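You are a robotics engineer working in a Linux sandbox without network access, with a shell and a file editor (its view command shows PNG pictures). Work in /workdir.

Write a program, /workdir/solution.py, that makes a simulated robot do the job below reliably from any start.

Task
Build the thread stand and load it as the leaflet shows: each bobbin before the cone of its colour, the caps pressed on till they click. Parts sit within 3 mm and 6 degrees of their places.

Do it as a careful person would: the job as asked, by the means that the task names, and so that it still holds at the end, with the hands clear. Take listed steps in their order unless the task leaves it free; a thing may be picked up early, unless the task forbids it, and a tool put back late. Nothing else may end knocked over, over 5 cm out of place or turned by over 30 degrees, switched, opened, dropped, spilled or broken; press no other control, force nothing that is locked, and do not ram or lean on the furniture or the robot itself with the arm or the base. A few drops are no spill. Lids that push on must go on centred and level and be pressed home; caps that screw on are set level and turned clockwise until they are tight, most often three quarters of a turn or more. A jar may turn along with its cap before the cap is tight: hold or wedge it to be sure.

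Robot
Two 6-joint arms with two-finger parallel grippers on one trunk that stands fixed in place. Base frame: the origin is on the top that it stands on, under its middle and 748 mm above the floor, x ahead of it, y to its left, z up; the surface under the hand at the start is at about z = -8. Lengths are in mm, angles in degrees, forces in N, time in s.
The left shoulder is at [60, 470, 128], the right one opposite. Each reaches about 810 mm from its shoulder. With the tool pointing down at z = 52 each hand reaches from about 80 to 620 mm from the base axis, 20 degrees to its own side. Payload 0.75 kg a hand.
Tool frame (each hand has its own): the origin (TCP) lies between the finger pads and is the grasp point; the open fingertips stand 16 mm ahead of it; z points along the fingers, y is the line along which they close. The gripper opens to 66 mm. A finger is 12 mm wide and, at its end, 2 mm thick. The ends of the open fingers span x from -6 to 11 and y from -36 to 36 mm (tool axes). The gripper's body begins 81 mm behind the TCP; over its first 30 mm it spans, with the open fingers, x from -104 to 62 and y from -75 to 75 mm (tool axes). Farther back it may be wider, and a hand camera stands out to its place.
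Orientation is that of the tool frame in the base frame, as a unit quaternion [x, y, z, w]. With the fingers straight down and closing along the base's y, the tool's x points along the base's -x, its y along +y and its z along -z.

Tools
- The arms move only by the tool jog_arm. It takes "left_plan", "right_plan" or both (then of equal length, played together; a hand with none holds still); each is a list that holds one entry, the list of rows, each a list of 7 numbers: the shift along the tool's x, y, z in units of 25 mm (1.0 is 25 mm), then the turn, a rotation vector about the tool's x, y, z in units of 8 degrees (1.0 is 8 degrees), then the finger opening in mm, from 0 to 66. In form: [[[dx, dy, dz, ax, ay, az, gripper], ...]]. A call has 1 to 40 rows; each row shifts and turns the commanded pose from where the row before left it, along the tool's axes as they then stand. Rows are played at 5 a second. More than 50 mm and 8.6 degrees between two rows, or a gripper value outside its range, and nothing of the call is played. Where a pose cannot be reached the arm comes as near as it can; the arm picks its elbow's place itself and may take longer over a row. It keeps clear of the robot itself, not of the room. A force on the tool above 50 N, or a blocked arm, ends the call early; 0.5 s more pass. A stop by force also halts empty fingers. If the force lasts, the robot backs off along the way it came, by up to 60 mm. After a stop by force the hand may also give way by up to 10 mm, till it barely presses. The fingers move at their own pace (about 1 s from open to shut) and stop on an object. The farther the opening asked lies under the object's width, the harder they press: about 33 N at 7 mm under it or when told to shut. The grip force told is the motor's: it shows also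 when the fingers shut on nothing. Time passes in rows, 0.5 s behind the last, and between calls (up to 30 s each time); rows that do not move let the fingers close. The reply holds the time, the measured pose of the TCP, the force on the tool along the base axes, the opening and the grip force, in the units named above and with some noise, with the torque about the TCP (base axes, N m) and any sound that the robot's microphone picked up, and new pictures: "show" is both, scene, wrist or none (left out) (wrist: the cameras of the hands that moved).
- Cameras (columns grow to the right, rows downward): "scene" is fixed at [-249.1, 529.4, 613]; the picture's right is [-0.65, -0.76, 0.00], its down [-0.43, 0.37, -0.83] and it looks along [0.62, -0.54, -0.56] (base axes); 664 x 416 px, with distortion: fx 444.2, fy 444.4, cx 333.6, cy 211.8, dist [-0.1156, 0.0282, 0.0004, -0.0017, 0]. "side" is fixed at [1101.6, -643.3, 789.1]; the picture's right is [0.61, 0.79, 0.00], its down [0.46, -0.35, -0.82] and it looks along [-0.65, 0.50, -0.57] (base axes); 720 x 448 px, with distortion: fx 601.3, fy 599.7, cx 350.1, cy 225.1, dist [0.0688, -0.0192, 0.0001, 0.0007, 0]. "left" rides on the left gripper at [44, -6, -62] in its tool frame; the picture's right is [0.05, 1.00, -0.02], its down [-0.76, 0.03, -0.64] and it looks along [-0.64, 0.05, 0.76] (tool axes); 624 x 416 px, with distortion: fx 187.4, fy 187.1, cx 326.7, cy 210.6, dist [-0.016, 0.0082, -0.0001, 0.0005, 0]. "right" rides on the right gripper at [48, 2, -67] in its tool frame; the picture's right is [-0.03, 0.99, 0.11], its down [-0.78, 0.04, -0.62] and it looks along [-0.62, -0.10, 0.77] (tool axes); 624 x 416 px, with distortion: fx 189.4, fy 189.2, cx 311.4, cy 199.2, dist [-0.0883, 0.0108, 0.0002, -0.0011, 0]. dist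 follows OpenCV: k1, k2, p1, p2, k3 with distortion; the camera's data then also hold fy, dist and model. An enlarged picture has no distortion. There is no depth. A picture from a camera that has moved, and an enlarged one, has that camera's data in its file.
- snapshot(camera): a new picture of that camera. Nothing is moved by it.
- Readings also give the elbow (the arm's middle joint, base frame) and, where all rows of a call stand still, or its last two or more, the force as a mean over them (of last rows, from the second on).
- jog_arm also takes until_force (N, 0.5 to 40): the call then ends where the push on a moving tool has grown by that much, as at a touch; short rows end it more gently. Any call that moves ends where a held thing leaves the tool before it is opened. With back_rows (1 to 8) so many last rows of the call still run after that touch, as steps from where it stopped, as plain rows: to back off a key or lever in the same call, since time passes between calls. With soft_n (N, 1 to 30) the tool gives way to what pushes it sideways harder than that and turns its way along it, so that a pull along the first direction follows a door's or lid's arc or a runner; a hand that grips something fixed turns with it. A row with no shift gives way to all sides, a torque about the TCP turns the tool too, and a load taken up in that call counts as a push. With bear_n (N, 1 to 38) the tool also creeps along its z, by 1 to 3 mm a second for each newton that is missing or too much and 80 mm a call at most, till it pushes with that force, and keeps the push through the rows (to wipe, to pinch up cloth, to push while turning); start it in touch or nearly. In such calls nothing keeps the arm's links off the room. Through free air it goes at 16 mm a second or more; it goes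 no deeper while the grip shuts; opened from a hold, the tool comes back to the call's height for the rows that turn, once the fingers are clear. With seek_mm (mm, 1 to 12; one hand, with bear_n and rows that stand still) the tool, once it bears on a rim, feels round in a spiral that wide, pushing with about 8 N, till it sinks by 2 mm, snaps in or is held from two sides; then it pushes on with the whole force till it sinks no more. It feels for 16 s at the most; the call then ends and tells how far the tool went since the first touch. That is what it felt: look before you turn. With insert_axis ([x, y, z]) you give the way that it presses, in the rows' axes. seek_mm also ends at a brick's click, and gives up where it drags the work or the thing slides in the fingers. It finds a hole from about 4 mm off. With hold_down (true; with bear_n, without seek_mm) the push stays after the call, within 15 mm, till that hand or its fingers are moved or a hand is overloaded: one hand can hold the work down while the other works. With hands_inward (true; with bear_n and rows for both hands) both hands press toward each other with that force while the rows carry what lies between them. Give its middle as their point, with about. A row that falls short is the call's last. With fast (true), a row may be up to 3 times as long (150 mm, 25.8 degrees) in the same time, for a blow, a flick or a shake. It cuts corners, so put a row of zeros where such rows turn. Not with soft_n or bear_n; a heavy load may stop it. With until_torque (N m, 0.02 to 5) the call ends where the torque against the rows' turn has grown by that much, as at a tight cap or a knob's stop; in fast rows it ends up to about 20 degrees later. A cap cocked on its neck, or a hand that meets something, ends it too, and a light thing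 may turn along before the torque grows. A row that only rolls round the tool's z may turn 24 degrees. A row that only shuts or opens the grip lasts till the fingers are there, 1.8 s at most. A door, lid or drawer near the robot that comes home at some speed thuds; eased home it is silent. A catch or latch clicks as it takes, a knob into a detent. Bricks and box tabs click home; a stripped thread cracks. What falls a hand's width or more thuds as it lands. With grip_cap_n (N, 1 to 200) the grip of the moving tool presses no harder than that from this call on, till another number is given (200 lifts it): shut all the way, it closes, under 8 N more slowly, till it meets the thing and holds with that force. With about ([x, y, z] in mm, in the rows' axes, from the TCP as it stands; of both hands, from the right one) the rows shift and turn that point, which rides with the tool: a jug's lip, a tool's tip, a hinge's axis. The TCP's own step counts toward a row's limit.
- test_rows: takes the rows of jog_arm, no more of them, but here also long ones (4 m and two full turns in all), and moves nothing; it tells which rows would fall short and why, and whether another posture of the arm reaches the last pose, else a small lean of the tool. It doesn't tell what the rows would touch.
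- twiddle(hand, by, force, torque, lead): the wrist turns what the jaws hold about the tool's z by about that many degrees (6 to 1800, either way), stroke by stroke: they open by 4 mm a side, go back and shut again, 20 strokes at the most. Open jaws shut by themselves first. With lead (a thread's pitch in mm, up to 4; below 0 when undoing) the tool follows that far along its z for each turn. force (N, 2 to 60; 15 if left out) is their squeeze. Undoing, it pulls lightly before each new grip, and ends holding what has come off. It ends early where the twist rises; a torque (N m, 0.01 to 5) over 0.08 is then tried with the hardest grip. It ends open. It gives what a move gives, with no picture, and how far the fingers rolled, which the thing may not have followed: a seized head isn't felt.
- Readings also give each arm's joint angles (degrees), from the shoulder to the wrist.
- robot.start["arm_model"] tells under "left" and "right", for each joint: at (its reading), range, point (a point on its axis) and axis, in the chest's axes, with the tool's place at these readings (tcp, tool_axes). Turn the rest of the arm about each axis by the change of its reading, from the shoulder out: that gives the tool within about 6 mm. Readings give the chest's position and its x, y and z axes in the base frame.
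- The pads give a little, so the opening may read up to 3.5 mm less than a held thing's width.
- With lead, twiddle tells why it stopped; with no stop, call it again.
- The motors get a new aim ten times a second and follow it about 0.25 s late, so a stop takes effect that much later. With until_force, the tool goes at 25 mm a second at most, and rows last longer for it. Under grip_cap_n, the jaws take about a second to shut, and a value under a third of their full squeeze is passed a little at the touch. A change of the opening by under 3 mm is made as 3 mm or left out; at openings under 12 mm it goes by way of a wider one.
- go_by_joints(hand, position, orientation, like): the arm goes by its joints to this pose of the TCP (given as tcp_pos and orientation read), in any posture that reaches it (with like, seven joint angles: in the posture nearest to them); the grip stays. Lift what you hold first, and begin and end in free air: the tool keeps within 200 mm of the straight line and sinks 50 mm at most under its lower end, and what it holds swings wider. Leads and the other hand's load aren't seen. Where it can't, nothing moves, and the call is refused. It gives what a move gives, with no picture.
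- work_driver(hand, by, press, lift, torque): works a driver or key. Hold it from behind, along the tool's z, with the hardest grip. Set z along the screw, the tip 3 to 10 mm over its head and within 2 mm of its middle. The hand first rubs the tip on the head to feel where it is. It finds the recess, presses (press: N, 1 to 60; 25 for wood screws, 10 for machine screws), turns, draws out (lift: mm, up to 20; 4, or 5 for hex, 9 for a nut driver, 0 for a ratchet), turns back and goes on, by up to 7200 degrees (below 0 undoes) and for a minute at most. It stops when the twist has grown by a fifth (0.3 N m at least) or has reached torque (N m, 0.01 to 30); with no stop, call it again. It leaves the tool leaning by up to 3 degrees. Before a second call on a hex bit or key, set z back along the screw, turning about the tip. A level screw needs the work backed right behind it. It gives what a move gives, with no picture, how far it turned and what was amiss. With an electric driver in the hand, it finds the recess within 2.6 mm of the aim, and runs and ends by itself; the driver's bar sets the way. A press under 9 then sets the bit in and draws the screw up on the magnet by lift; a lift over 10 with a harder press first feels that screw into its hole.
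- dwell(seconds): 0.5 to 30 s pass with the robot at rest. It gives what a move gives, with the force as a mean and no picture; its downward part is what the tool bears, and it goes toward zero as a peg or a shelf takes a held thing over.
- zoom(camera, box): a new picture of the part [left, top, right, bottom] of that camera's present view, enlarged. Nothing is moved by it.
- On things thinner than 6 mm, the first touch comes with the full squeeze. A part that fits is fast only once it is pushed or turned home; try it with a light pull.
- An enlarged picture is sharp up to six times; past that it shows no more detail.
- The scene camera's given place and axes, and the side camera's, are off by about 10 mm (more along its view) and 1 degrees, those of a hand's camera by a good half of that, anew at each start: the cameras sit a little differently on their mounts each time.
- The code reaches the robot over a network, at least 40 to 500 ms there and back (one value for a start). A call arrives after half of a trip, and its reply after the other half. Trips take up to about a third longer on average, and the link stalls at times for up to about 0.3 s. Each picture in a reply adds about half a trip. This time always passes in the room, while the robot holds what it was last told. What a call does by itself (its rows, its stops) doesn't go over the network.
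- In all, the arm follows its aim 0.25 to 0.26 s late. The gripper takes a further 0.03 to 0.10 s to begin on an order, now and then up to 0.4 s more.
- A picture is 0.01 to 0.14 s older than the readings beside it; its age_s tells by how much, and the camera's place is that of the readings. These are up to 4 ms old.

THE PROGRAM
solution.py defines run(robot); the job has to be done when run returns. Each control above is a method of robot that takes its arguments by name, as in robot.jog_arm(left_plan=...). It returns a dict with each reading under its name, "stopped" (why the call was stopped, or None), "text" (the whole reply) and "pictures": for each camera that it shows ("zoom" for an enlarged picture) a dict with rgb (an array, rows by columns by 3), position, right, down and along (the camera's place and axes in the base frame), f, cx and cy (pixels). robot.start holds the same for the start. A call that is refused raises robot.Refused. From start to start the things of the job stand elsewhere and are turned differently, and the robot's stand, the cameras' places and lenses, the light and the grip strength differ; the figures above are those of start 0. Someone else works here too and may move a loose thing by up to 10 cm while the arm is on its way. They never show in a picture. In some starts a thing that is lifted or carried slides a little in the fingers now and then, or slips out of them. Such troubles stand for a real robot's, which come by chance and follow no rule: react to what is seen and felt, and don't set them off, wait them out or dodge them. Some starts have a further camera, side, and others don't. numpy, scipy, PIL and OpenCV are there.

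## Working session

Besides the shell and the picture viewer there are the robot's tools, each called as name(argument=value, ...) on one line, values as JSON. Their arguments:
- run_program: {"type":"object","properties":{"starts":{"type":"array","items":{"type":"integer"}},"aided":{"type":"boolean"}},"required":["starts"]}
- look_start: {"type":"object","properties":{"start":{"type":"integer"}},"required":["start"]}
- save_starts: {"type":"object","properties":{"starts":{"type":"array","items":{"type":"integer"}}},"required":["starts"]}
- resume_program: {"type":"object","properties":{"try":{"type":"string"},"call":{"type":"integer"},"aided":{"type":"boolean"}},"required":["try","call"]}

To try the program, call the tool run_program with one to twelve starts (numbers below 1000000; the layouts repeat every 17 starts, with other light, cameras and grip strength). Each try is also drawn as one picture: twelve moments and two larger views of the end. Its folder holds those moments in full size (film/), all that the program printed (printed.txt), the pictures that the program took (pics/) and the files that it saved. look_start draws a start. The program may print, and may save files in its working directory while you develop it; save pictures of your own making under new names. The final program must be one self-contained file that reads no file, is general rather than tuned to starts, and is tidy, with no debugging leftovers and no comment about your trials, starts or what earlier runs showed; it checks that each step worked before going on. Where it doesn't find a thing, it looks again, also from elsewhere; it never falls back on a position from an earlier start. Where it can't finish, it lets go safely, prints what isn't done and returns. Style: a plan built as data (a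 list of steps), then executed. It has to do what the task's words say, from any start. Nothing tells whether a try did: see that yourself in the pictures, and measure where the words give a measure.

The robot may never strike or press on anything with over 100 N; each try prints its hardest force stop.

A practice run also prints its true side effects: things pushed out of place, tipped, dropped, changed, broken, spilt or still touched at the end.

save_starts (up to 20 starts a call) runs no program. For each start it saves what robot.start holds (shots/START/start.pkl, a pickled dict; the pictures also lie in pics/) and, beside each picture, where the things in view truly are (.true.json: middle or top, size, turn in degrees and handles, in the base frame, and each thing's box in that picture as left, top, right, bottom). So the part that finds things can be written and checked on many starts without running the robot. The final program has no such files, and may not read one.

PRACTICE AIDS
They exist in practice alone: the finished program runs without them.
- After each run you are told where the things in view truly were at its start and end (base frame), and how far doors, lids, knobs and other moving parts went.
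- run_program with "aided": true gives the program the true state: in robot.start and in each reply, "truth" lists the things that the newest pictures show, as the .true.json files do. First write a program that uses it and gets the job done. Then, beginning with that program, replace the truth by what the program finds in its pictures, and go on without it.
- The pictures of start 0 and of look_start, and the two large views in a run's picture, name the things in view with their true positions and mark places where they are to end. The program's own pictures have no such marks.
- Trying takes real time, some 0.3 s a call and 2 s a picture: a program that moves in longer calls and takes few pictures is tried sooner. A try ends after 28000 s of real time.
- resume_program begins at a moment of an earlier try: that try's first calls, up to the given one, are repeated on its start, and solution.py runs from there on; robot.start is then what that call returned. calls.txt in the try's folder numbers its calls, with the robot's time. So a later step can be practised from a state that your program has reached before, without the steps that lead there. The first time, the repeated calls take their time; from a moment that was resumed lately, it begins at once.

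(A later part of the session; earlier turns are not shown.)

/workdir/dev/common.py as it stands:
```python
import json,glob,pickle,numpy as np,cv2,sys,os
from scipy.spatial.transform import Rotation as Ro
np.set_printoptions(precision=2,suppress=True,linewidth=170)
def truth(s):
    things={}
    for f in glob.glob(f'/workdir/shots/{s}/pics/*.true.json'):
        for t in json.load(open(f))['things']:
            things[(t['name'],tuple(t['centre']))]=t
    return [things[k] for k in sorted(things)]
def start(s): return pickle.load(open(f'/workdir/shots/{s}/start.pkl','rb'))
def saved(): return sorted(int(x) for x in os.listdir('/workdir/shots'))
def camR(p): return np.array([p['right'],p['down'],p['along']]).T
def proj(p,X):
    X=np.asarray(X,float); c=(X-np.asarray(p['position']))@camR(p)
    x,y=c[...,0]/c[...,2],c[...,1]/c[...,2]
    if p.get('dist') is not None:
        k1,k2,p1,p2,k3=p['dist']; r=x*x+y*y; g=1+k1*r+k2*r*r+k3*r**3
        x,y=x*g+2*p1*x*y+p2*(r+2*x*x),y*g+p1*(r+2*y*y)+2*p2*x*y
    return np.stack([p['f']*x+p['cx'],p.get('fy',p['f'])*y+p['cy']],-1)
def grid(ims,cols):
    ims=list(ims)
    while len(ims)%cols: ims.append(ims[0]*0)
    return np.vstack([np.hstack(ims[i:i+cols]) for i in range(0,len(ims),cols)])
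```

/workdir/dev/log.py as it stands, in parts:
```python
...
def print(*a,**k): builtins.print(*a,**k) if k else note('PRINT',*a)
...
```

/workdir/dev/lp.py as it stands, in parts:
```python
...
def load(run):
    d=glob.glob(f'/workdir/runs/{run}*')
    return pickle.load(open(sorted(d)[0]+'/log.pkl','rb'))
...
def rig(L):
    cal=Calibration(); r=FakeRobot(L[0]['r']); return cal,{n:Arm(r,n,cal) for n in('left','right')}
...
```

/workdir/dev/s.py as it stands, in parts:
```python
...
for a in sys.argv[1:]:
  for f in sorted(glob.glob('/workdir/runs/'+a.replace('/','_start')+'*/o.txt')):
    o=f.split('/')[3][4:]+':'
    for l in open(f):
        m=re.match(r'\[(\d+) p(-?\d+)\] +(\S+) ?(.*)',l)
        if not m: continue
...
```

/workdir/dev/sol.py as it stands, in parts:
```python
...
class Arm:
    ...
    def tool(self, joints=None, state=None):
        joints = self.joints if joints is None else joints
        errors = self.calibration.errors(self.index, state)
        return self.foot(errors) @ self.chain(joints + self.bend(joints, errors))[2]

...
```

```bash
cd /workdir && cat > dev/pk.py <<'E'
# pk.py run : pecks in radial/tangential terms
import sys,re,glob,numpy as np
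num=lambda s:[float(x) for x in re.findall(r'-?\d+\.?\d*',s)]
rows=[]
for f in sorted(glob.glob('/workdir/runs/'+sys.argv[1].replace('/','_start')+'*/o.txt')):
    cur=None
    for l in open(f):
        m=re.match(r'\[(\d+) p(-?\d+)\] +(\S+) ?(.*)',l)
        if not m: continue
        c,p,k,r=m.groups(); w=r.split()
        if k=='pick':
            cur=dict(run=f.split('/')[3][9:],kind=w[1],arm=w[2],tilt=float(w[-2]),pecks=[],p=p); rows.append(cur); s=1 if w[2]=='right' else -1; R=np.array([[.55,s*.83],[-s*.83,.55]])
        elif k=='poise': po=num(r)
        elif k=='target': tg=R@num(r)[2:4]
        elif k=='peck': v=num(r); cur['pecks'].append((R@v[:2],v[2],v[3],v[4],po[0],po[1],tg))
        elif k=='miss': cur['miss']=R@num(r)[:2]
for kind in('bobbin','pin','cone','cap','mast','bar'):
    K=[r for r in rows if r['kind']==kind and r['pecks']]
    if not K: continue
    ok=np.array([p[0] for r in K for p in r['pecks'] if p[1]<-2.8]); 
    print(kind,len(K),'parts',sum(len(r['pecks']) for r in K),'pecks; entered at',ok.mean(0).round(2),ok.std(0).round(2),'poise calls',np.mean([p[4] for r in K for p in r['pecks']]).round(1))
    if len(sys.argv)>2:
      for r in K:
        if len(r['pecks'])>=int(sys.argv[2]): print('  ',r['run'],'p'+r['p'],'t%.0f'%r['tilt'],' '.join('(%.1f %.1f z%.1f F%.0f)'%(*p[0],p[1],p[2]) for p in r['pecks']))
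E
python3 dev/pk.py 019 2
```

```text
bobbin 24 parts 47 pecks; entered at [-0.67 -0.02] [0.35 0.32] poise calls 10.5
   119 p25 t15 (1.0 -0.1 z0.3 F9) (-1.1 -0.4 z-6.6 F0)
   119 p33 t5 (1.8 0.9 z-0.0 F6) (-0.4 -0.1 z-3.6 F-0)
   119 p47 t15 (2.7 0.5 z0.7 F8) (0.5 -1.5 z1.1 F6) (-1.1 -0.2 z-4.1 F1)
   121 p21 t25 (-0.2 0.3 z-1.0 F4) (0.1 -0.3 z-4.5 F-0)
   121 p35 t5 (1.5 0.3 z0.5 F5) (0.4 0.4 z0.2 F4) (0.6 0.2 z-0.7 F10) (-0.7 0.6 z-3.6 F1)
   121 p56 t5 (0.3 0.3 z-0.4 F6) (0.3 0.2 z-0.0 F4) (1.7 0.0 z0.7 F6) (-1.1 0.2 z0.2 F4) (0.9 0.7 z0.5 F6) (0.1 0.4 z0.6 F6) (2.1 -0.3 z0.5 F4) (-1.1 0.6 z-5.3 F1)
   122 p42 t15 (2.3 0.1 z0.2 F7) (-0.9 -0.4 z-3.8 F-0)
   131 p38 t5 (1.4 1.4 z0.1 F4) (0.2 0.2 z-0.4 F7) (-1.4 -0.4 z-3.8 F0)
   134 p22 t45 (1.6 1.0 z0.4 F4) (0.4 0.4 z-0.1 F5) (-0.4 -0.3 z-3.9 F2)
   134 p32 t25 (1.1 0.2 z0.2 F4) (2.3 1.0 z0.2 F6) (-0.7 -0.2 z-4.6 F2)
   134 p42 t15 (0.9 0.5 z-0.8 F4) (-0.5 0.2 z-5.5 F2)
pin 22 parts 34 pecks; entered at [-0.78 -0.  ] [0.39 0.5 ] poise calls 12.6
   119 p57 t25 (2.0 0.1 z3.3 F4) (0.6 0.1 z-1.8 F7) (-0.8 0.1 z-3.7 F-3)
   119 p76 t5 (0.8 -0.2 z-2.2 F7) (-0.4 -0.4 z-5.7 F-0)
   121 p76 t25 (1.4 0.1 z3.4 F4) (3.0 -0.8 z0.1 F4) (2.3 -0.1 z2.2 F4) (-1.0 -0.9 z-3.6 F-0)
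   121 p87 t15 (3.0 -0.5 z0.5 F6) (-0.3 0.1 z-4.8 F1)
   121 p99 t5 (2.6 0.2 z0.2 F5) (0.9 0.0 z-0.6 F9) (-1.0 -0.2 z-3.9 F1)
   122 p56 t35 (0.8 -0.6 z-1.2 F5) (-0.3 0.1 z-3.8 F0)
   122 p63 t15 (1.5 -0.1 z1.6 F4) (-0.9 0.1 z-4.8 F-0)
   134 p71 t5 (-1.4 -0.6 z-1.6 F6) (-0.2 0.0 z-3.8 F-1)
cone 20 parts 23 pecks; entered at [-0.73 -0.04] [0.7  0.79] poise calls 14.0
   119 p83 t25 (1.3 0.2 z6.1 F4) (-0.3 -1.2 z-6.0 F-0)
   121 p114 t25 (1.2 -0.2 z0.3 F4) (-1.0 -1.0 z-9.0 F-2)
   122 p94 t15 (1.9 -0.7 z1.3 F4) (-0.5 -0.3 z-3.9 F0)
cap 19 parts 35 pecks; entered at [-0.7  0. ] [0.76 0.58] poise calls 13.5
   119 p109 t35 (1.1 -0.3 z-1.1 F4) (-0.1 -0.2 z-3.8 F0)
   119 p117 t15 (1.1 -0.2 z-1.0 F4) (1.0 0.6 z-1.7 F6) (0.6 0.1 z-5.3 F-0)
   121 p140 t15 (0.9 0.3 z-0.9 F4) (1.9 -0.1 z-0.6 F5) (2.4 0.2 z0.5 F4) (1.8 0.9 z0.6 F5) (0.3 0.3 z-5.9 F1)
   122 p108 t35 (0.9 -0.4 z-0.6 F4) (1.7 -0.8 z-1.2 F6) (-0.4 -0.7 z-5.4 F0)
   131 p100 t25 (0.4 -1.0 z-0.6 F4) (-0.7 1.1 z-5.9 F-1)
   131 p108 t5 (0.9 -0.0 z-0.7 F6) (-1.1 0.2 z-4.7 F2)
   131 p116 t5 (1.0 0.1 z-0.7 F4) (0.7 -0.1 z-0.8 F4) (0.3 0.6 z-2.2 F5) (-0.4 -1.2 z-4.2 F-3)
   131 p136 t5 (1.4 -0.4 z0.1 F4) (-1.5 0.2 z-5.2 F-1)
   134 p105 t15 (1.3 0.1 z-0.8 F4) (-1.0 0.7 z-7.3 F-1)
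mast 4 parts 6 pecks; entered at [1.28 0.08] [0.19 0.21] poise calls 18.3
   131 p148 t25 (-2.1 0.7 z-2.7 F6) (1.1 -0.2 z-3.6 F4)
   134 p131 t25 (0.1 -0.1 z-2.8 F4) (1.1 0.1 z-5.8 F2)
bar 4 parts 4 pecks; entered at [0.29 0.01] [1.1  0.37] poise calls 11.2
```

```bash
cd /workdir/dev && cat > mq.py <<'E'
# mq.py run pic [count]: joint increments of moves after that picture
from lp import *
for k in range(1,len(sys.argv),2):
    L=load(sys.argv[k].replace('/','_start')); cal,A=rig(L); on=False; last=None; print('==',sys.argv[k:k+2])
    for e in L:
        if e['kind']=='pic': on=e['no']==int(sys.argv[k+1]); cal.state=e['state']
        if e['kind']=='move':
            if on:
                f=lambda v:' '.join('%4.0f'%(100*x) if abs(x)>.015 else '   .' for x in v)
                print(e['call'],e['tags'][-3][:5],'daim',f((e['aim']-last['aim'])[:5]),'| dq',f((e['joints']-last['joints'])[:5]),'| lag',f((e['aim']-e['joints'])[1:5]),'z%.1f F%.1f'%(A[e['hand']].tool(e['joints'])[2,3],e['force'][2]))
            last=e
E
python3 mq.py 019/119 59 019/121 58 019/119 49
```

```text
== ['019/119', '59']
308 glide daim  251 -127  256  -33 -250 | dq  249    9  186  -35 -206 | lag -229  120    5 -141 z98.7 F1.0
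309 poise daim    .    .    .  -21  -27 | dq   -4  -13   61  -20 -105 | lag -216   59    4  -64 z97.6 F-0.3
310 poise daim    .    .    .    5    9 | dq   -4    4   66    7  -53 | lag -220   -8    2   -2 z93.5 F-0.7
311 poise daim    .    .    .    7    9 | dq    .    .    .    .    . | lag -220   -8    9    7 z93.5 F0.2
312 poise daim    .    .    .    7    9 | dq    .  -37   76    .  -38 | lag -182  -83   17   53 z93.2 F-1.2
313 poise daim    .    .    .    7  -13 | dq    2   12  -77   -4   92 | lag -194   -7   28  -51 z95.7 F-3.7
314 poise daim    .    .    .    6  -28 | dq   -5   -8   42   19  -65 | lag -186  -48   15  -14 z94.7 F-1.2
315 poise daim    .    .    .    .  -11 | dq    .    .    .    .    . | lag -186  -48   15  -25 z94.7 F-2.0
316 poise daim    .    .    .    .  -11 | dq    .    9  -58    .   49 | lag -195   10   14  -86 z96.9 F-3.1
317 poise daim    .    .    .    .  -13 | dq    .   -2    3    .  -28 | lag -193    7   14  -71 z97.3 F1.9
318 poise daim    .    .    .   -5   10 | dq    .  -23   51    2  -52 | lag -170  -44    7   -8 z97.3 F3.8
319 poise daim    .    .    .    .   17 | dq    .  -12    .    5   28 | lag -158  -43    3  -19 z98.3 F-1.8
320 poise daim    .    .    .   -8   -7 | dq    .   15  -80    .   65 | lag -173   36   -7  -91 z101.0 F-2.2
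321 lower daim    .   27    .    .    . | dq    2   -4    6    .  -44 | lag -142   31   -5  -47 z101.7 F1.4
322 glide daim    .   32 -515    6  435 | dq    3    . -453   -6  420 | lag -109  -32    7  -32 z125.9 F-1.9
323 trave daim  217  -32  265 -100 -180 | dq  215   76  223  -61 -156 | lag -218   10  -33  -56 z104.9 F1.1
== ['019/121', '58']
292 glide daim  421   -7  169 -336 -245 | dq  395   19  131 -298 -206 | lag  -13  -37  -37   10 z64.3 F1.5
293 poise daim    .   49    .   -6  -26 | dq    3   35    .    .  -34 | lag    .  -36  -43   17 z61.5 F1.8
294 poise daim    .   33    .  -11    . | dq   14   67    2  -32   24 | lag  -33  -38  -21   -7 z55.9 F0.6
295 poise daim    .    .    .  -12  -22 | dq    3    .    .  -24  -14 | lag  -32  -39   -8  -15 z56.0 F1.3
296 poise daim    .    .    .    .  -13 | dq    .    .    .    .    . | lag  -32  -39   -8  -28 z56.0 F0.5
297 poise daim    .    .    .    .  -13 | dq    5    .    .    .    . | lag  -32  -39   -8  -40 z56.0 F1.1
298 poise daim    .    .    .   -7  -13 | dq   -2   17   -2    5  -30 | lag  -48  -37  -21  -23 z54.8 F8.5
299 poise daim    .    .    .   -8   15 | dq   -2   -9   16    5  -22 | lag  -39  -53  -34   15 z54.8 F2.7
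300 poise daim    .    .    .   -9   16 | dq    2    8  -11   -5   19 | lag  -47  -42  -38   12 z54.7 F3.0
301 poise daim    .    .    .   -9   13 | dq    3   -8   13   -5   11 | lag  -39  -55  -41   15 z54.7 F0.1
302 poise daim    .    .    .  -10  -12 | dq    .   -2    3  -17   -6 | lag  -37  -58  -34    9 z54.7 F1.5
303 poise daim    .    .    .    7  -10 | dq   -2    .    .    .    . | lag  -36  -59  -27    . z54.7 F0.4
304 poise daim    .    .    .   10  -11 | dq    .    .    .    .    . | lag  -36  -59  -18  -11 z54.7 F0.5
305 poise daim    .    .    .   10  -11 | dq   -2    3   -5   18    7 | lag  -39  -55  -26  -28 z54.7 F1.0
306 poise daim    .    .    .    .  -11 | dq    .    .    .    .   -2 | lag  -40  -55  -26  -38 z54.6 F0.3
307 poise daim    .    .    .    .  -11 | dq    .   -3    8    .  -31 | lag  -37  -63  -25  -18 z54.5 F1.4
308 lower daim    .   37    .    .    . | dq    6    3   -7  -12   10 | lag   -3  -56  -13  -28 z54.6 F3.5
309 lower daim    .   37    .    .    . | dq   -2    8   -9    5   11 | lag   26  -47  -18  -39 z54.4 F7.5
310 glide daim   24 -236 -230   -5  370 | dq    8  -37 -178  -11  313 | lag -173  -99  -12   18 z65.7 F-3.4
311 trave daim  297 -116  213   49 -142 | dq  286 -115  131   47 -113 | lag -175  -17  -10  -11 z68.4 F-0.6
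== ['019/119', '49']
202 glide daim  387   -4  269  -99 -370 | dq  402    .  266  -62 -396 | lag  -20   22  -11  -40 z58.4 F2.3
203 poise daim    .   54    .  -31  -29 | dq    6   31   45  -41  -52 | lag    3  -22   -2  -18 z54.1 F3.1
204 poise daim    .   32    .  -12  -35 | dq   -4   38    4  -17  -22 | lag   -3  -26    3  -31 z51.3 F1.1
205 poise daim    .    .    .   17  -33 | dq   -5   23   -2   15    . | lag  -26  -25    6  -64 z49.7 F1.0
206 poise daim    .    .    .   17  -31 | dq    3    7   -5   27  -48 | lag  -33  -19   -4  -48 z49.9 F2.0
207 poise daim    .    .    .  -16   13 | dq    .    .    .    .    . | lag  -33  -19  -19  -34 z49.9 F0.4
208 poise daim    .    .    .  -16   13 | dq   -8    .    .    3    . | lag  -32  -20  -38  -21 z49.9 F0.6
209 poise daim    .    .    .    .   13 | dq    .   -6    4  -41   26 | lag  -26  -25    3  -34 z49.9 F0.6
210 poise daim    .    .    .   35  -16 | dq   -2    .    .   36    . | lag  -25  -25    .  -51 z49.9 F0.3
211 poise daim    .    .    .   14  -17 | dq   -4    5  -10    8   15 | lag  -31  -15    7  -84 z49.9 F0.4
212 poise daim    .    .    .   16  -17 | dq    .   -8   17   15  -65 | lag  -23  -32    7  -36 z50.2 F1.2
213 poise daim    .    .    .    .   16 | dq    3    .    .   -5    . | lag  -23  -31   12  -20 z50.2 F0.7
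214 poise daim    .    .    .    .   16 | dq    .    .    .    .    . | lag  -23  -31   12   -4 z50.2 F0.5
215 poise daim    .    .    .    .   16 | dq    .    4   -7    8   13 | lag  -27  -24    4    . z50.2 F0.8
216 poise daim    .    .    .  -13   15 | dq    .    3    .  -46   12 | lag  -30  -23   37    2 z49.9 F0.4
217 poise daim    .    .    .   25    7 | dq   -2    .    .   48   50 | lag  -29  -22   15  -41 z49.6 F1.2
218 poise daim    .    .    .  -12  -33 | dq    .   -4   11  -14  -27 | lag  -24  -33   16  -46 z49.6 F0.1
219 poise daim    .    .    .    .  -25 | dq    .    .    .    .    . | lag  -24  -33   16  -72 z49.6 F-0.2
220 poise daim    .    .    .    .  -25 | dq   -3    .   -8    6  -19 | lag  -26  -25   10  -78 z50.1 F1.9
221 lower daim    .   41    .    .    . | dq    5   29   -2    .  -27 | lag  -14  -23   11  -51 z48.3 F0.9
222 lower daim    .   41    .    .    . | dq    .    4    .   12  -46 | lag   22  -24    .   -4 z48.4 F4.8
223 lower daim    .   40    .    .    . | dq    .    .    .    .    . | lag   63  -24    .   -4 z48.4 F10.0
224 glide daim    . -404 -191  -32  339 | dq   -8 -178 -175  -29  383 | lag -163  -40   -4  -49 z67.4 F-2.8
225 trave daim  388  -82  197 -146  -56 | dq  378 -137  146 -122  -69 | lag -109   11  -28  -35 z70.0 F-1.1
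```

```bash
cd /workdir && wc -l src/*.py && cat src/00_head.py src/10_geometry.py src/30_arm.py
```

```text
   18 src/00_head.py
  284 src/10_geometry.py
  245 src/20_vision.py
  332 src/30_arm.py
  149 src/40_scene.py
  234 src/50_planner.py
  206 src/55_lookout.py
  418 src/60_job.py
 1886 total
"""Builds the thread stand and loads it as its leaflet shows.

The hand cameras are first calibrated on the stand and on the fingers. Each part is then found,
gripped, measured in the fingers, lined up with its seat by sight, seated and checked.
Lengths are in mm and angles in degrees; poses are 4 x 4 matrices.
"""
import contextlib
import itertools
import re
from collections import namedtuple
from functools import cache, cached_property

import cv2
import numpy as np
from numpy.linalg import inv, norm
from scipy.ndimage import gaussian_filter1d, maximum_filter
from scipy.spatial import ConvexHull
from scipy.spatial.transform import Rotation
# ------------------------------------------------------------------------------------- poses

UP = np.array([0.0, 0.0, 1.0])


def frame(rotation, position):
    pose = np.eye(4)
    pose[:3, :3] = rotation
    pose[:3, 3] = position
    return pose


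def shift(x=0.0, y=0.0, z=0.0):
    return frame(np.eye(3), (x, y, z))


def turn(axis, degrees):
    i, j = {"x": (1, 2), "y": (2, 0), "z": (0, 1)}[axis]
    pose = np.eye(4)
    pose[i, i] = pose[j, j] = np.cos(np.radians(degrees))
    pose[j, i] = np.sin(np.radians(degrees))
    pose[i, j] = -pose[j, i]
    return pose


def nudge(step):
    """The pose for six numbers: a shift and a rotation vector."""
    return frame(cv2.Rodrigues(np.radians(step[3:6]))[0], step[:3])


def offset(pose):
    """The six numbers for a pose; the inverse of nudge."""
    return np.r_[pose[:3, 3], Rotation.from_matrix(pose[:3, :3]).as_rotvec(degrees=True)]


def carry(pose, points):
    return np.asarray(points) @ pose[:3, :3].T + pose[:3, 3]


def unit(vectors):
    return vectors / (norm(vectors, axis=-1, keepdims=True) + 1e-9)


def angle(a, b):
    return np.degrees(np.arccos(np.clip(unit(a) @ unit(b), -1, 1)))


def bearing(vector):
    return np.degrees(np.arctan2(vector[1], vector[0]))


def lattice(xs, ys, zs):
    return np.stack(np.meshgrid(xs, ys, zs, indexing="ij"), -1).reshape(-1, 3).astype(float)


def spread(half, step):
    count = int(half / step + 1e-6)
    return step * np.arange(-count, count + 1)


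# ------------------------------------------------------------------------------------ shapes

def line(start, end, count):
    """Samples of a straight edge, each a point and its tangent."""
    start, along = np.array(start, float), np.subtract(end, start)
    points = start + (np.arange(count)[:, None] + 0.5) / count * along
    return np.hstack([points, np.tile(unit(along), (count, 1))])


def ring(radius, z, count, x=0.0, y=0.0):
    """Samples of a level circle."""
    a = 2 * np.pi * (np.arange(count) + 0.5) / count
    cos, sin, zero = np.cos(a), np.sin(a), np.zeros(count)
    return np.stack([x + radius * cos, y + radius * sin, z + zero, -sin, cos, zero], 1)


def rectangle(half_x, half_y, z, step, x=0.0, y=0.0):
    corners = [(x + i * half_x, y + j * half_y, z) for i, j in ((1, -1), (1, 1), (-1, 1), (-1, -1))]
    return np.vstack([line(a, b, max(5, int(norm(np.subtract(a, b)) / step)))
                      for a, b in zip(corners, corners[1:] + corners[:1])])


class Shape:
    """A body of convex pieces, known in a picture by its marks and, at its contour, by its rims."""

    lying, reversible = 90.0, False

    def __init__(self, pieces, marks=(), scale=1.0, rims=()):
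        self.scale, self.corners = scale, scale * np.vstack(pieces)
        self.middle = (self.corners.min(0) + self.corners.max(0)) / 2
        self.radius = norm(self.corners - self.middle, axis=1).max()
        self.height = self.corners[:, 2].max()
        self.hulls = [np.unique(ConvexHull(scale * np.array(piece)).equations.round(5), axis=0)
                      for piece in pieces]
        self.marks, self.rims = (np.vstack([np.zeros((0, 6)), *edges]) * ([scale] * 3 + [1] * 3)
                                 for edges in (marks, rims))

    @cached_property
    def inside(self):
        """Points that fill the body."""
        step = min(self.radius / 6, 7)
        points = self.middle + lattice(*(spread(half, step) for half in np.ptp(self.corners, axis=0) / 2))
        return points[self.clearance(points) < -0.5]

    @cached_property
    def points(self):
        """Points that stand for the body in checks of clearance."""
        return np.vstack([self.corners, self.inside])

    def clearance(self, points):
        """About how far each point is outside the body."""
        return np.min([(points @ hull[:, :3].T + hull[:, 3]).max(1) for hull in self.hulls], 0)

    def hides(self, points, eye, margin):
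        """Which points the body, grown by margin, hides from the eye."""
        hidden = np.zeros(len(points), bool)
        for hull in self.hulls:
            near = points @ hull[:, :3].T + hull[:, 3] - margin
            slope = (eye - points) @ hull[:, :3].T + 1e-9
            crossing = -near / slope
            enters = np.where(slope < 0, crossing, 0).max(1)
            leaves = np.where(slope > 0, crossing, 1).min(1)
            hidden |= enters < leaves
        return hidden

    def contour(self, eye):
        return self.rims

    def outline(self, eye):
        """The edge samples that show from the eye, each with the side (1 or -1; 0 for a mark) that is outside."""
        contour = self.contour(eye)
        sights = unit(contour[:, :3] - eye)
        shown = ~self.hides(contour[:, :3] + 5 * sights, eye, -0.05)
        contour, sights = contour[shown], sights[shown]
        beside = contour[:, :3] + 25 * sights + 0.8 * unit(np.cross(contour[:, 3:], sights))
        marks = self.marks[~self.hides(self.marks[:, :3], eye, -0.5)]
        return np.vstack([np.c_[contour, 1 - 2 * self.hides(beside, eye, 0)], np.c_[marks, np.zeros(len(marks))]])


class Lathe(Shape):
    """A turned body: convex sections, each a list of (radius, z), and circles marked on it."""

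    def __init__(self, sections, marks=(), scale=1.0):
        pieces = [np.vstack([ring(r, z, 16)[:, :3] for r, z in section]) for section in sections]
        super().__init__(pieces, [ring(r, z, int(10 + 1.5 * r)) for r, z in marks], scale)
        self.sections = [scale * np.array(section, float) for section in sections]
        self.rims = np.vstack([ring(r, z, int(14 + 2 * r)) for r, z in np.vstack(self.sections)])

    def contour(self, eye):
        samples = [self.rims]
        reach, facing = np.hypot(eye[0], eye[1]) + 1e-6, np.arctan2(eye[1], eye[0])
        for section in self.sections:
            for (r0, z0), (r1, z1) in zip(section, section[1:]):
                cosine = (r0 + (r1 - r0) * (eye[2] - z0) / (z1 - z0)) / reach
                if z1 - z0 < 2 or abs(cosine) >= 1:
                    continue
                count = 1 + int(0.45 * (z1 - z0) * reach / norm(eye - z0 * UP))
                for a in (facing - np.arccos(cosine), facing + np.arccos(cosine)):
                    out = np.array([np.cos(a), np.sin(a), 0])
                    samples.append(line(r0 * out + z0 * UP, r1 * out + z1 * UP, count))
        return np.vstack(samples)

    @cached_property
    def reversible(self):
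        radii = np.vstack(self.sections)[:, 0]
        return bool((radii == radii[::-1]).all())

    @cached_property
    def lying(self):
        """How far the axis leans when the body lies on its side."""
        profile = np.vstack(self.sections)
        hull = profile[ConvexHull(profile).vertices]
        outward, upward = max(np.roll(hull, -1, axis=0) - hull, key=lambda side: side[1])
        return 90 - np.degrees(np.arctan2(outward, upward))


class Body(namedtuple("Body", "shape pose")):
    """A shape at a pose."""

    @property
    def middle(self):
        return carry(self.pose, self.shape.middle)

    @property
    def corners(self):
        return carry(self.pose, self.shape.corners)

    def clearance(self, points):
        return self.shape.clearance((points - self.pose[:3, 3]) @ self.pose[:3, :3])


def resting(shape, place, lean, yaw):
    """The pose of a shape that rests with its middle over a place."""
    pose = turn("z", yaw) @ turn("y", lean) @ shift(*-shape.middle)
    return shift(*place - carry(pose, shape.corners)[:, 2].min() * UP) @ pose


PITCH = np.array([105.0, 35.0, -35.0, -105.0])      # the stand's four stations, left to right
HOLE_X, PEG_X, SOCKET_X = 6.0, -46.0, 52.0
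PLATE, SOCKET = 22.0, 66.0


def kit(scale):
    """The kit's shapes. The stand's origin is the middle of its top, a part's that of its foot."""
    stand_pieces = [lattice((-66, 66), (-145, 145), (-PLATE, 0)),
                    lattice((SOCKET_X - 9.8, SOCKET_X + 9.8), (-9.8, 9.8), (0, SOCKET))]
    stand_edges = [rectangle(66, 145, 0, 6), ring(7.0, SOCKET, 16, SOCKET_X),
                   *(ring(5.4, 0, 14, HOLE_X, y) for y in PITCH)]
    bar_edges = [rectangle(9, 120, 14, 8), ring(4.4, 14, 20),
                 *(ring(2.5, 14, 8, 0, y) for y in PITCH)]
    return {
        "stand": Shape(stand_pieces, stand_edges, scale),
        "bar": Shape([lattice((-9, 9), (-120, 120), (0, 14))], bar_edges, scale,
                     [rectangle(9, 120, 0, 8)]),
        "socket": Shape(stand_pieces[1:], [ring(7.3, SOCKET, 30, SOCKET_X)], scale,
                        [rectangle(9.8, 9.8, SOCKET, 2.5, SOCKET_X),
< truncated lines 279-387 >
...mn, column) / column[4]
        self.scale = self.state[4]

    def loosen_stand(self, distance):
        """Allows for the stand having been pushed by about this much."""
        self.covariance[[0, 1, 3], [0, 1, 3]] += np.square([distance, distance, 0.4 * distance])

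    def observe(self, picture, shape, seen_at, noise, reach, need, blockers=(), start=None):
        """Fits a shape that seen_at(state) places in the camera's frame, and learns from it.

        Gives its pose in the camera's frame, or None if less than need of its outline is found.
        """
        expected = seen_at(self.state)
        slopes = np.transpose([offset(seen_at(self.state + tiny) @ inv(expected)) * 1e3
                               for tiny in 1e-3 * np.eye(len(self.state))])
        doubt = slopes @ self.covariance @ slopes.T + noise
        match = fit(picture, Body(shape, picture.pose @ expected), picture.pose, doubt, reach,
                    blockers, None if start is None else picture.pose @ start)
        if match.support < need or match.count < 20:
            return None
        gain = self.covariance @ slopes.T @ inv(doubt)
        self.state = self.state + gain @ match.step
        self.covariance = self.covariance - gain @ (doubt - match.covariance) @ gain.T
        self.covariance = (self.covariance + self.covariance.T) / 2
        return inv(picture.pose) @ match.pose


# -------------------------------------------------------------------------------------- arms

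class Arm:
    """One arm: its kinematics, its motion and its hand camera.

    Joint angles here are waist, shoulder, elbow, forearm roll, wrist pitch and wrist roll, zero
    with the arm straight up, as the motors read them. Tool poses are the calibrated, true ones.
    """

    STIFFNESS = np.array([43, 265, 227, 78, 48, 10.4])      # of the joints, in N m a radian

    def __init__(self, robot, name, calibration):
        self.robot, self.name, self.calibration = robot, name, calibration
        self.index, self.side = (0, 1) if name == "left" else (1, -1)
        start = robot.start
        model = start["arm_model"][name]
        chest = frame(np.transpose(start["chest axes"]), start["chest position"])
        self.shoulder, elbow, wrist = carry(chest, np.array(model["point"])[[1, 3, 5]])
        tool = frame(chest[:3, :3] @ np.transpose(model["tool_axes"]), start[name + "_tcp_pos"])
        tool = nudge(offset(tool))
        self.links = norm(np.diff([self.shoulder, elbow, wrist, tool[:3, 3]], axis=0), axis=1)
        self.joints = self.inverse(tool)
        self.limits = np.delete(model["range"], 2, 0) + [6.0, -6.0]
        self.limits[1:3] += (self.joints[1:3] - np.take(model["at"], [1, 3]))[:, None]
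        self.limits[2, 0], self.limits[4, 0] = 12, 8      # clear of a straight elbow and wrist
        self.full_view = Picture(start["pictures"][name])
        self.mount = nudge(offset(inv(tool) @ self.full_view.pose))
        self.aim = tool
        self.order = self.opening = start[name + "_width"]
        self.force = np.zeros(3)
        self.clicked = False
        # Friction makes each joint trail: its aim leads by an amount learnt for either direction.
        self.rising = np.ones(6, int)
        self.lead = np.array([[-0.2, -1.3, -1.1, -0.2, -0.5, -0.2], [0.2, 0.0, 0.0, 0.2, 0.1, 0.2]])
        # Rows count from the commanded pose, so that is first set to a known one.
        robot.go_by_joints(hand=name, position=start[name + "_tcp_pos"],
                           orientation=start[name + "_orientation"], like=start[name + "_joint angles"])

    # Kinematics as read.

    def chain(self, joints):
        """The poses of elbow, wrist and tool."""
        elbow = shift(*self.shoulder) @ turn("z", joints[0]) @ turn("y", joints[1]) \
            @ shift(z=self.links[0])
        wrist = elbow @ turn("y", joints[2]) @ shift(z=self.links[1]) @ turn("z", joints[3])
        return elbow, wrist, wrist @ turn("y", joints[4]) @ turn("z", joints[5]) @ shift(z=self.links[2])

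    def inverse(self, tool):
        upper, fore, hand = self.links
        wrist = tool[:3, 3] - hand * tool[:3, 2] - self.shoulder
        elbow = np.arccos(np.clip((wrist @ wrist - upper ** 2 - fore ** 2) / (2 * upper * fore), -1, 1))
        shoulder = np.arctan2(np.hypot(*wrist[:2]), wrist[2]) \
            - np.arctan2(fore * np.sin(elbow), upper + fore * np.cos(elbow))
        waist = bearing(wrist)
        rest = (turn("z", waist) @ turn("y", np.degrees(shoulder + elbow))).T @ tool
        return np.r_[waist, np.degrees([shoulder, elbow, np.arctan2(rest[1, 2], rest[0, 2]),
                                        np.arctan2(np.hypot(*rest[:2, 2]), rest[2, 2]),
                                        np.arctan2(rest[2, 1], -rest[2, 0])])]

    # Kinematics as calibrated.

    def foot(self, errors):
        return shift(*self.shoulder) @ nudge(errors[6:12]) @ shift(*-self.shoulder)

    @staticmethod
    def bend(joints, errors):
        upper, fore, hand = np.sin(np.radians(np.cumsum(joints[[1, 2, 4]])))
        return errors[:6] + [0, errors[18] * (upper + fore - 1.5), 0, 0, errors[19] * hand, 0]

    def tool(self, joints=None, state=None):
        joints = self.joints if joints is None else joints
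        errors = self.calibration.errors(self.index, state)
        return self.foot(errors) @ self.chain(joints + self.bend(joints, errors))[2]

    def lens_pose(self, state=None):
        """The camera in the tool's frame."""
        return self.mount @ nudge(self.calibration.errors(self.index, state)[12:18])

    def camera(self, joints=None, state=None):
        return self.tool(joints, state) @ self.lens_pose(state)

    def posture(self, tool):
        """The joint angles that put the tool there, or None if it is out of reach."""
        errors = self.calibration.errors(self.index)
        joints = self.inverse(inv(self.foot(errors)) @ tool)
        joints -= self.bend(joints - errors[:6], errors)
        within = (joints > self.limits[:, 0]) & (joints < self.limits[:, 1])
        return joints if within.all() else None

    # Motion.

    def play(self, aims):
        """Sends the commanded pose through these poses."""
        for first in range(0, len(aims), 40):
            poses = [self.aim, *aims[first:first + 40]]
            rows = [[*(offset(inv(a) @ b) / [25, 25, 25, 8, 8, 8]).tolist(), float(self.order)]
                    for a, b in zip(poses, poses[1:])]
            reply = self.robot.jog_arm(**{self.name + "_plan": [rows]})
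            read = frame(Rotation.from_quat(reply[self.name + "_orientation"]).as_matrix(),
                         reply[self.name + "_tcp_pos"])
            self.joints, self.aim = self.inverse(read), poses[-1]
            self.opening = reply[self.name + "_width"]
            self.force = np.array(reply[self.name + "_contact_force"])
            self.clicked |= bool(re.search("heard:.*(snap|click)", reply["text"]))
            if reply["stopped"]:
                self.aim = read
                raise Trouble(reply["stopped"].split(";")[0])

    def drive(self, aims, pace):
        """Takes the joints' aim through these postures at this pace (mm a row), easing in and out."""
        aims = [self.inverse(self.aim), *aims]
        poses = [self.chain(joints)[2] for joints in aims]
        lengths = [max(norm(a[:3, 3] - b[:3, 3]) / pace, np.abs(p - q).sum() / 8, np.abs(p - q)[:2].max() / 3, 0.05)
                   for a, b, p, q in zip(poses, poses[1:], aims, aims[1:])]
        marks = np.r_[0, np.cumsum(lengths)]
        count = int(marks[-1] + min(marks[-1], 2) + 2)
        speeds = np.minimum(np.minimum(np.arange(count) + 0.7, np.arange(count)[::-1] + 0.5), 2.2)
        times = marks[-1] * np.cumsum(speeds) / speeds.sum()
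        rows = np.transpose([np.interp(times, marks, column) for column in np.transpose(aims)])
        self.play([self.chain(joints)[2] for joints in rows] + poses[-1:])

    def follow(self, postures, pace=30.0):
        """Moves through the postures, and learns how far the joints trail."""
        aims, last, run = [], self.joints, np.zeros(6)
        for joints in postures:
            moving = abs(joints - last) > 0.15
            rising = np.where(moving, joints > last, self.rising)
            run = run * (rising == self.rising) + moving * abs(joints - last)
            self.rising, last = rising, np.where(moving, joints, last)
            aims.append(joints + self.lead[rising, range(6)])
        self.drive(aims, pace)
        self.lead[self.rising, range(6)] += 0.35 * (run > 1) * np.clip(postures[-1] - self.joints, -1, 1)
        self.lead = np.sort(np.clip(self.lead, -3, 3), axis=0)

    def straight(self, *tools):
        """Postures along straight lines from one tool pose to the next."""
        postures = []
        for start, goal in zip(tools, tools[1:]):
            step = offset(inv(start) @ goal)
            count = 1 + int(norm(step[:3]) / 4 + norm(step[3:]) / 3)
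            postures += [self.posture(start @ nudge(t * step)) for t in np.arange(1, count + 1) / count]
        if postures[-1] is None:
            raise Trouble("the place is out of reach")
        return [joints for joints in postures if joints is not None]

    def glide(self, *goals, pace=10.0):
        self.follow(self.straight(self.tool(), *goals), pace)

    def levers(self, point):
        """How far a point of the tool moves (mm) for each degree of each joint."""
        here = carry(self.tool(), point)
        return np.transpose([100 * (carry(self.tool(self.joints + tiny), point) - here)
                             for tiny in 0.01 * np.eye(6)])

    def steer(self, start, goal, point, pace=3.0):
        """Goes on from start to goal, and makes up for what a point of the tool is off at start.

        A joint that rests or turns back sticks, so the forearm's roll and the joints that are
        moving anyway do the making up.
        """
        way = np.array(self.straight(start, start, goal))
        along = carry(goal, point) - carry(start, point)
        miss = carry(start, point) - carry(self.tool(), point)
        behind = miss @ unit(along)
        miss = np.clip(miss + unit(along) * (np.clip(behind, -norm(along), 3) - behind), -4, 4)
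        levers = self.levers(point)
        share = np.minimum(abs(way[-1] - way[0]) * norm(levers, axis=0) / norm(along), 0.6)
        weights = (share + [0.05, 0.05, 0.1, 0.6, 0.3, 0]) ** 2 / (norm(levers, axis=0) ** 2 + 1)
        trim = weights * (levers.T @ np.linalg.solve(levers * weights @ levers.T + 0.01 * np.eye(3), 0.75 * miss))
        aims = self.inverse(self.aim) + trim + way - way[0]
        aims[0] += 0.3 * (aims[1] - aims[0])
        self.drive(aims, pace)

    def arc_miss(self, point, place):
        """How far the arc on which the shoulder would lower a point of the tool is off a place.

        Also gives what a degree of each joint does about that.
        """
        levers = self.levers(point)
        across = np.c_[np.eye(2), -levers[:2, 1] / levers[2, 1]]
        return across @ (place - carry(self.tool(), point)), across @ levers

    def creep(self, point, place=None, drop=0.0, push=0.0):
        """A small step for a point of the tool: lower by drop (mm), or push down harder (N).

        The shoulder alone lowers it, so that no other joint sticks and slips on the way, while
        the wrist trims its arc toward a place.
        """
        aim, levers = self.inverse(self.aim), self.levers(point)
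        aim[1] -= drop / levers[2, 1]
        aim -= np.degrees(push * np.degrees(levers[2]) / 1000 / self.STIFFNESS)
        if place is not None:
            miss, effects = self.arc_miss(point, place)
            used = [3, 4 if norm(effects[:, 4]) > 1.3 else 2]
            trims = np.linalg.solve(unit(effects[:, used].T).T, miss)
            trims = np.clip(0.7 * trims + 0.1 * np.sign(trims), -1.2, 1.2) * (abs(trims) > 0.16)
            aim[used] += trims / norm(effects[:, used], axis=0)
        self.drive([aim], 3 + abs(push))

    def grip(self, opening):
        self.order = opening
        self.play([self.aim] * 3)

    @property
    def holding(self):
        return self.order == 0 and self.opening > 3

    # Sight.

    def sees(self, point):
        """Whether a point, given in the tool's frame, lies in the camera's view."""
        self.full_view.pose = self.lens_pose()
        return self.full_view.shows(point[None])[0]

    def look(self, points=None):
        """Takes a picture, enlarged to what holds the given points."""
        view = self.full_view
        view.pose = self.camera()
        low, high = np.zeros(2), view.size
        if points is not None:
            pixels = np.clip(view.project(points), 0, view.size)
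            span = np.clip((np.ptp(pixels, axis=0) / view.size).max(), 0.25, 1) * view.size
            low = np.clip((pixels.min(0) + pixels.max(0) - span) / 2, 0, view.size - span)
            high = low + span
        reply = self.robot.zoom(camera=self.name, box=[int(v) for v in (*low, *high)])
        picture = Picture(reply["pictures"]["zoom"])
        picture.joints = self.inverse(picture.pose @ inv(self.mount))
        picture.fingers = Body(fingers(self.opening), None)
        return self.register(picture)

    def register(self, picture):
        """Gives one of this hand's pictures its pose by the present calibration."""
        picture.pose = self.camera(picture.joints)
        picture.fingers = Body(picture.fingers.shape, inv(self.lens_pose()))
        return picture

    def observe_fingers(self, picture):
        """Learns the camera's mount from where the fingers show."""
        shape, picture.fingers = picture.fingers.shape, None
        guess = picture.pose @ inv(self.mount)
        moves = lattice(spread(13, 1), spread(13, 1), spread(22, 2))
        scores = scan([picture], Body(shape, guess), moves @ picture.pose[:3, :3].T, 1.5)
        seen = self.calibration.observe(
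            picture, shape, lambda state: inv(self.lens_pose(state)),
            leeway(0.2, 0.2, 0.2, 0.15, 0.15, 0.15), 2, 0.75,
            start=shift(*moves[scores.argmax()]) @ inv(self.mount))
        picture.fingers = Body(shape, None)
        picture.widened.clear()
        del picture.unhidden
        self.register(picture)
        return seen is not None

    def observe(self, picture, shape, place, reach, need, blockers=(), start=None):
        """Learns from where a shape at place(state) shows. Gives its pose in the camera's frame."""
        calibration = self.calibration

        def seen_at(state):
            pose = inv(self.camera(picture.joints, state)) @ place(state)
            pose[:3, 3] *= calibration.scale / state[4]
            return pose

        seen = calibration.observe(self.register(picture), shape, seen_at,
                                   leeway(0.5, 0.5, 0.5, 0.12, 0.12, 0.12), reach, need, blockers, start)
        self.register(picture)
        return seen
```

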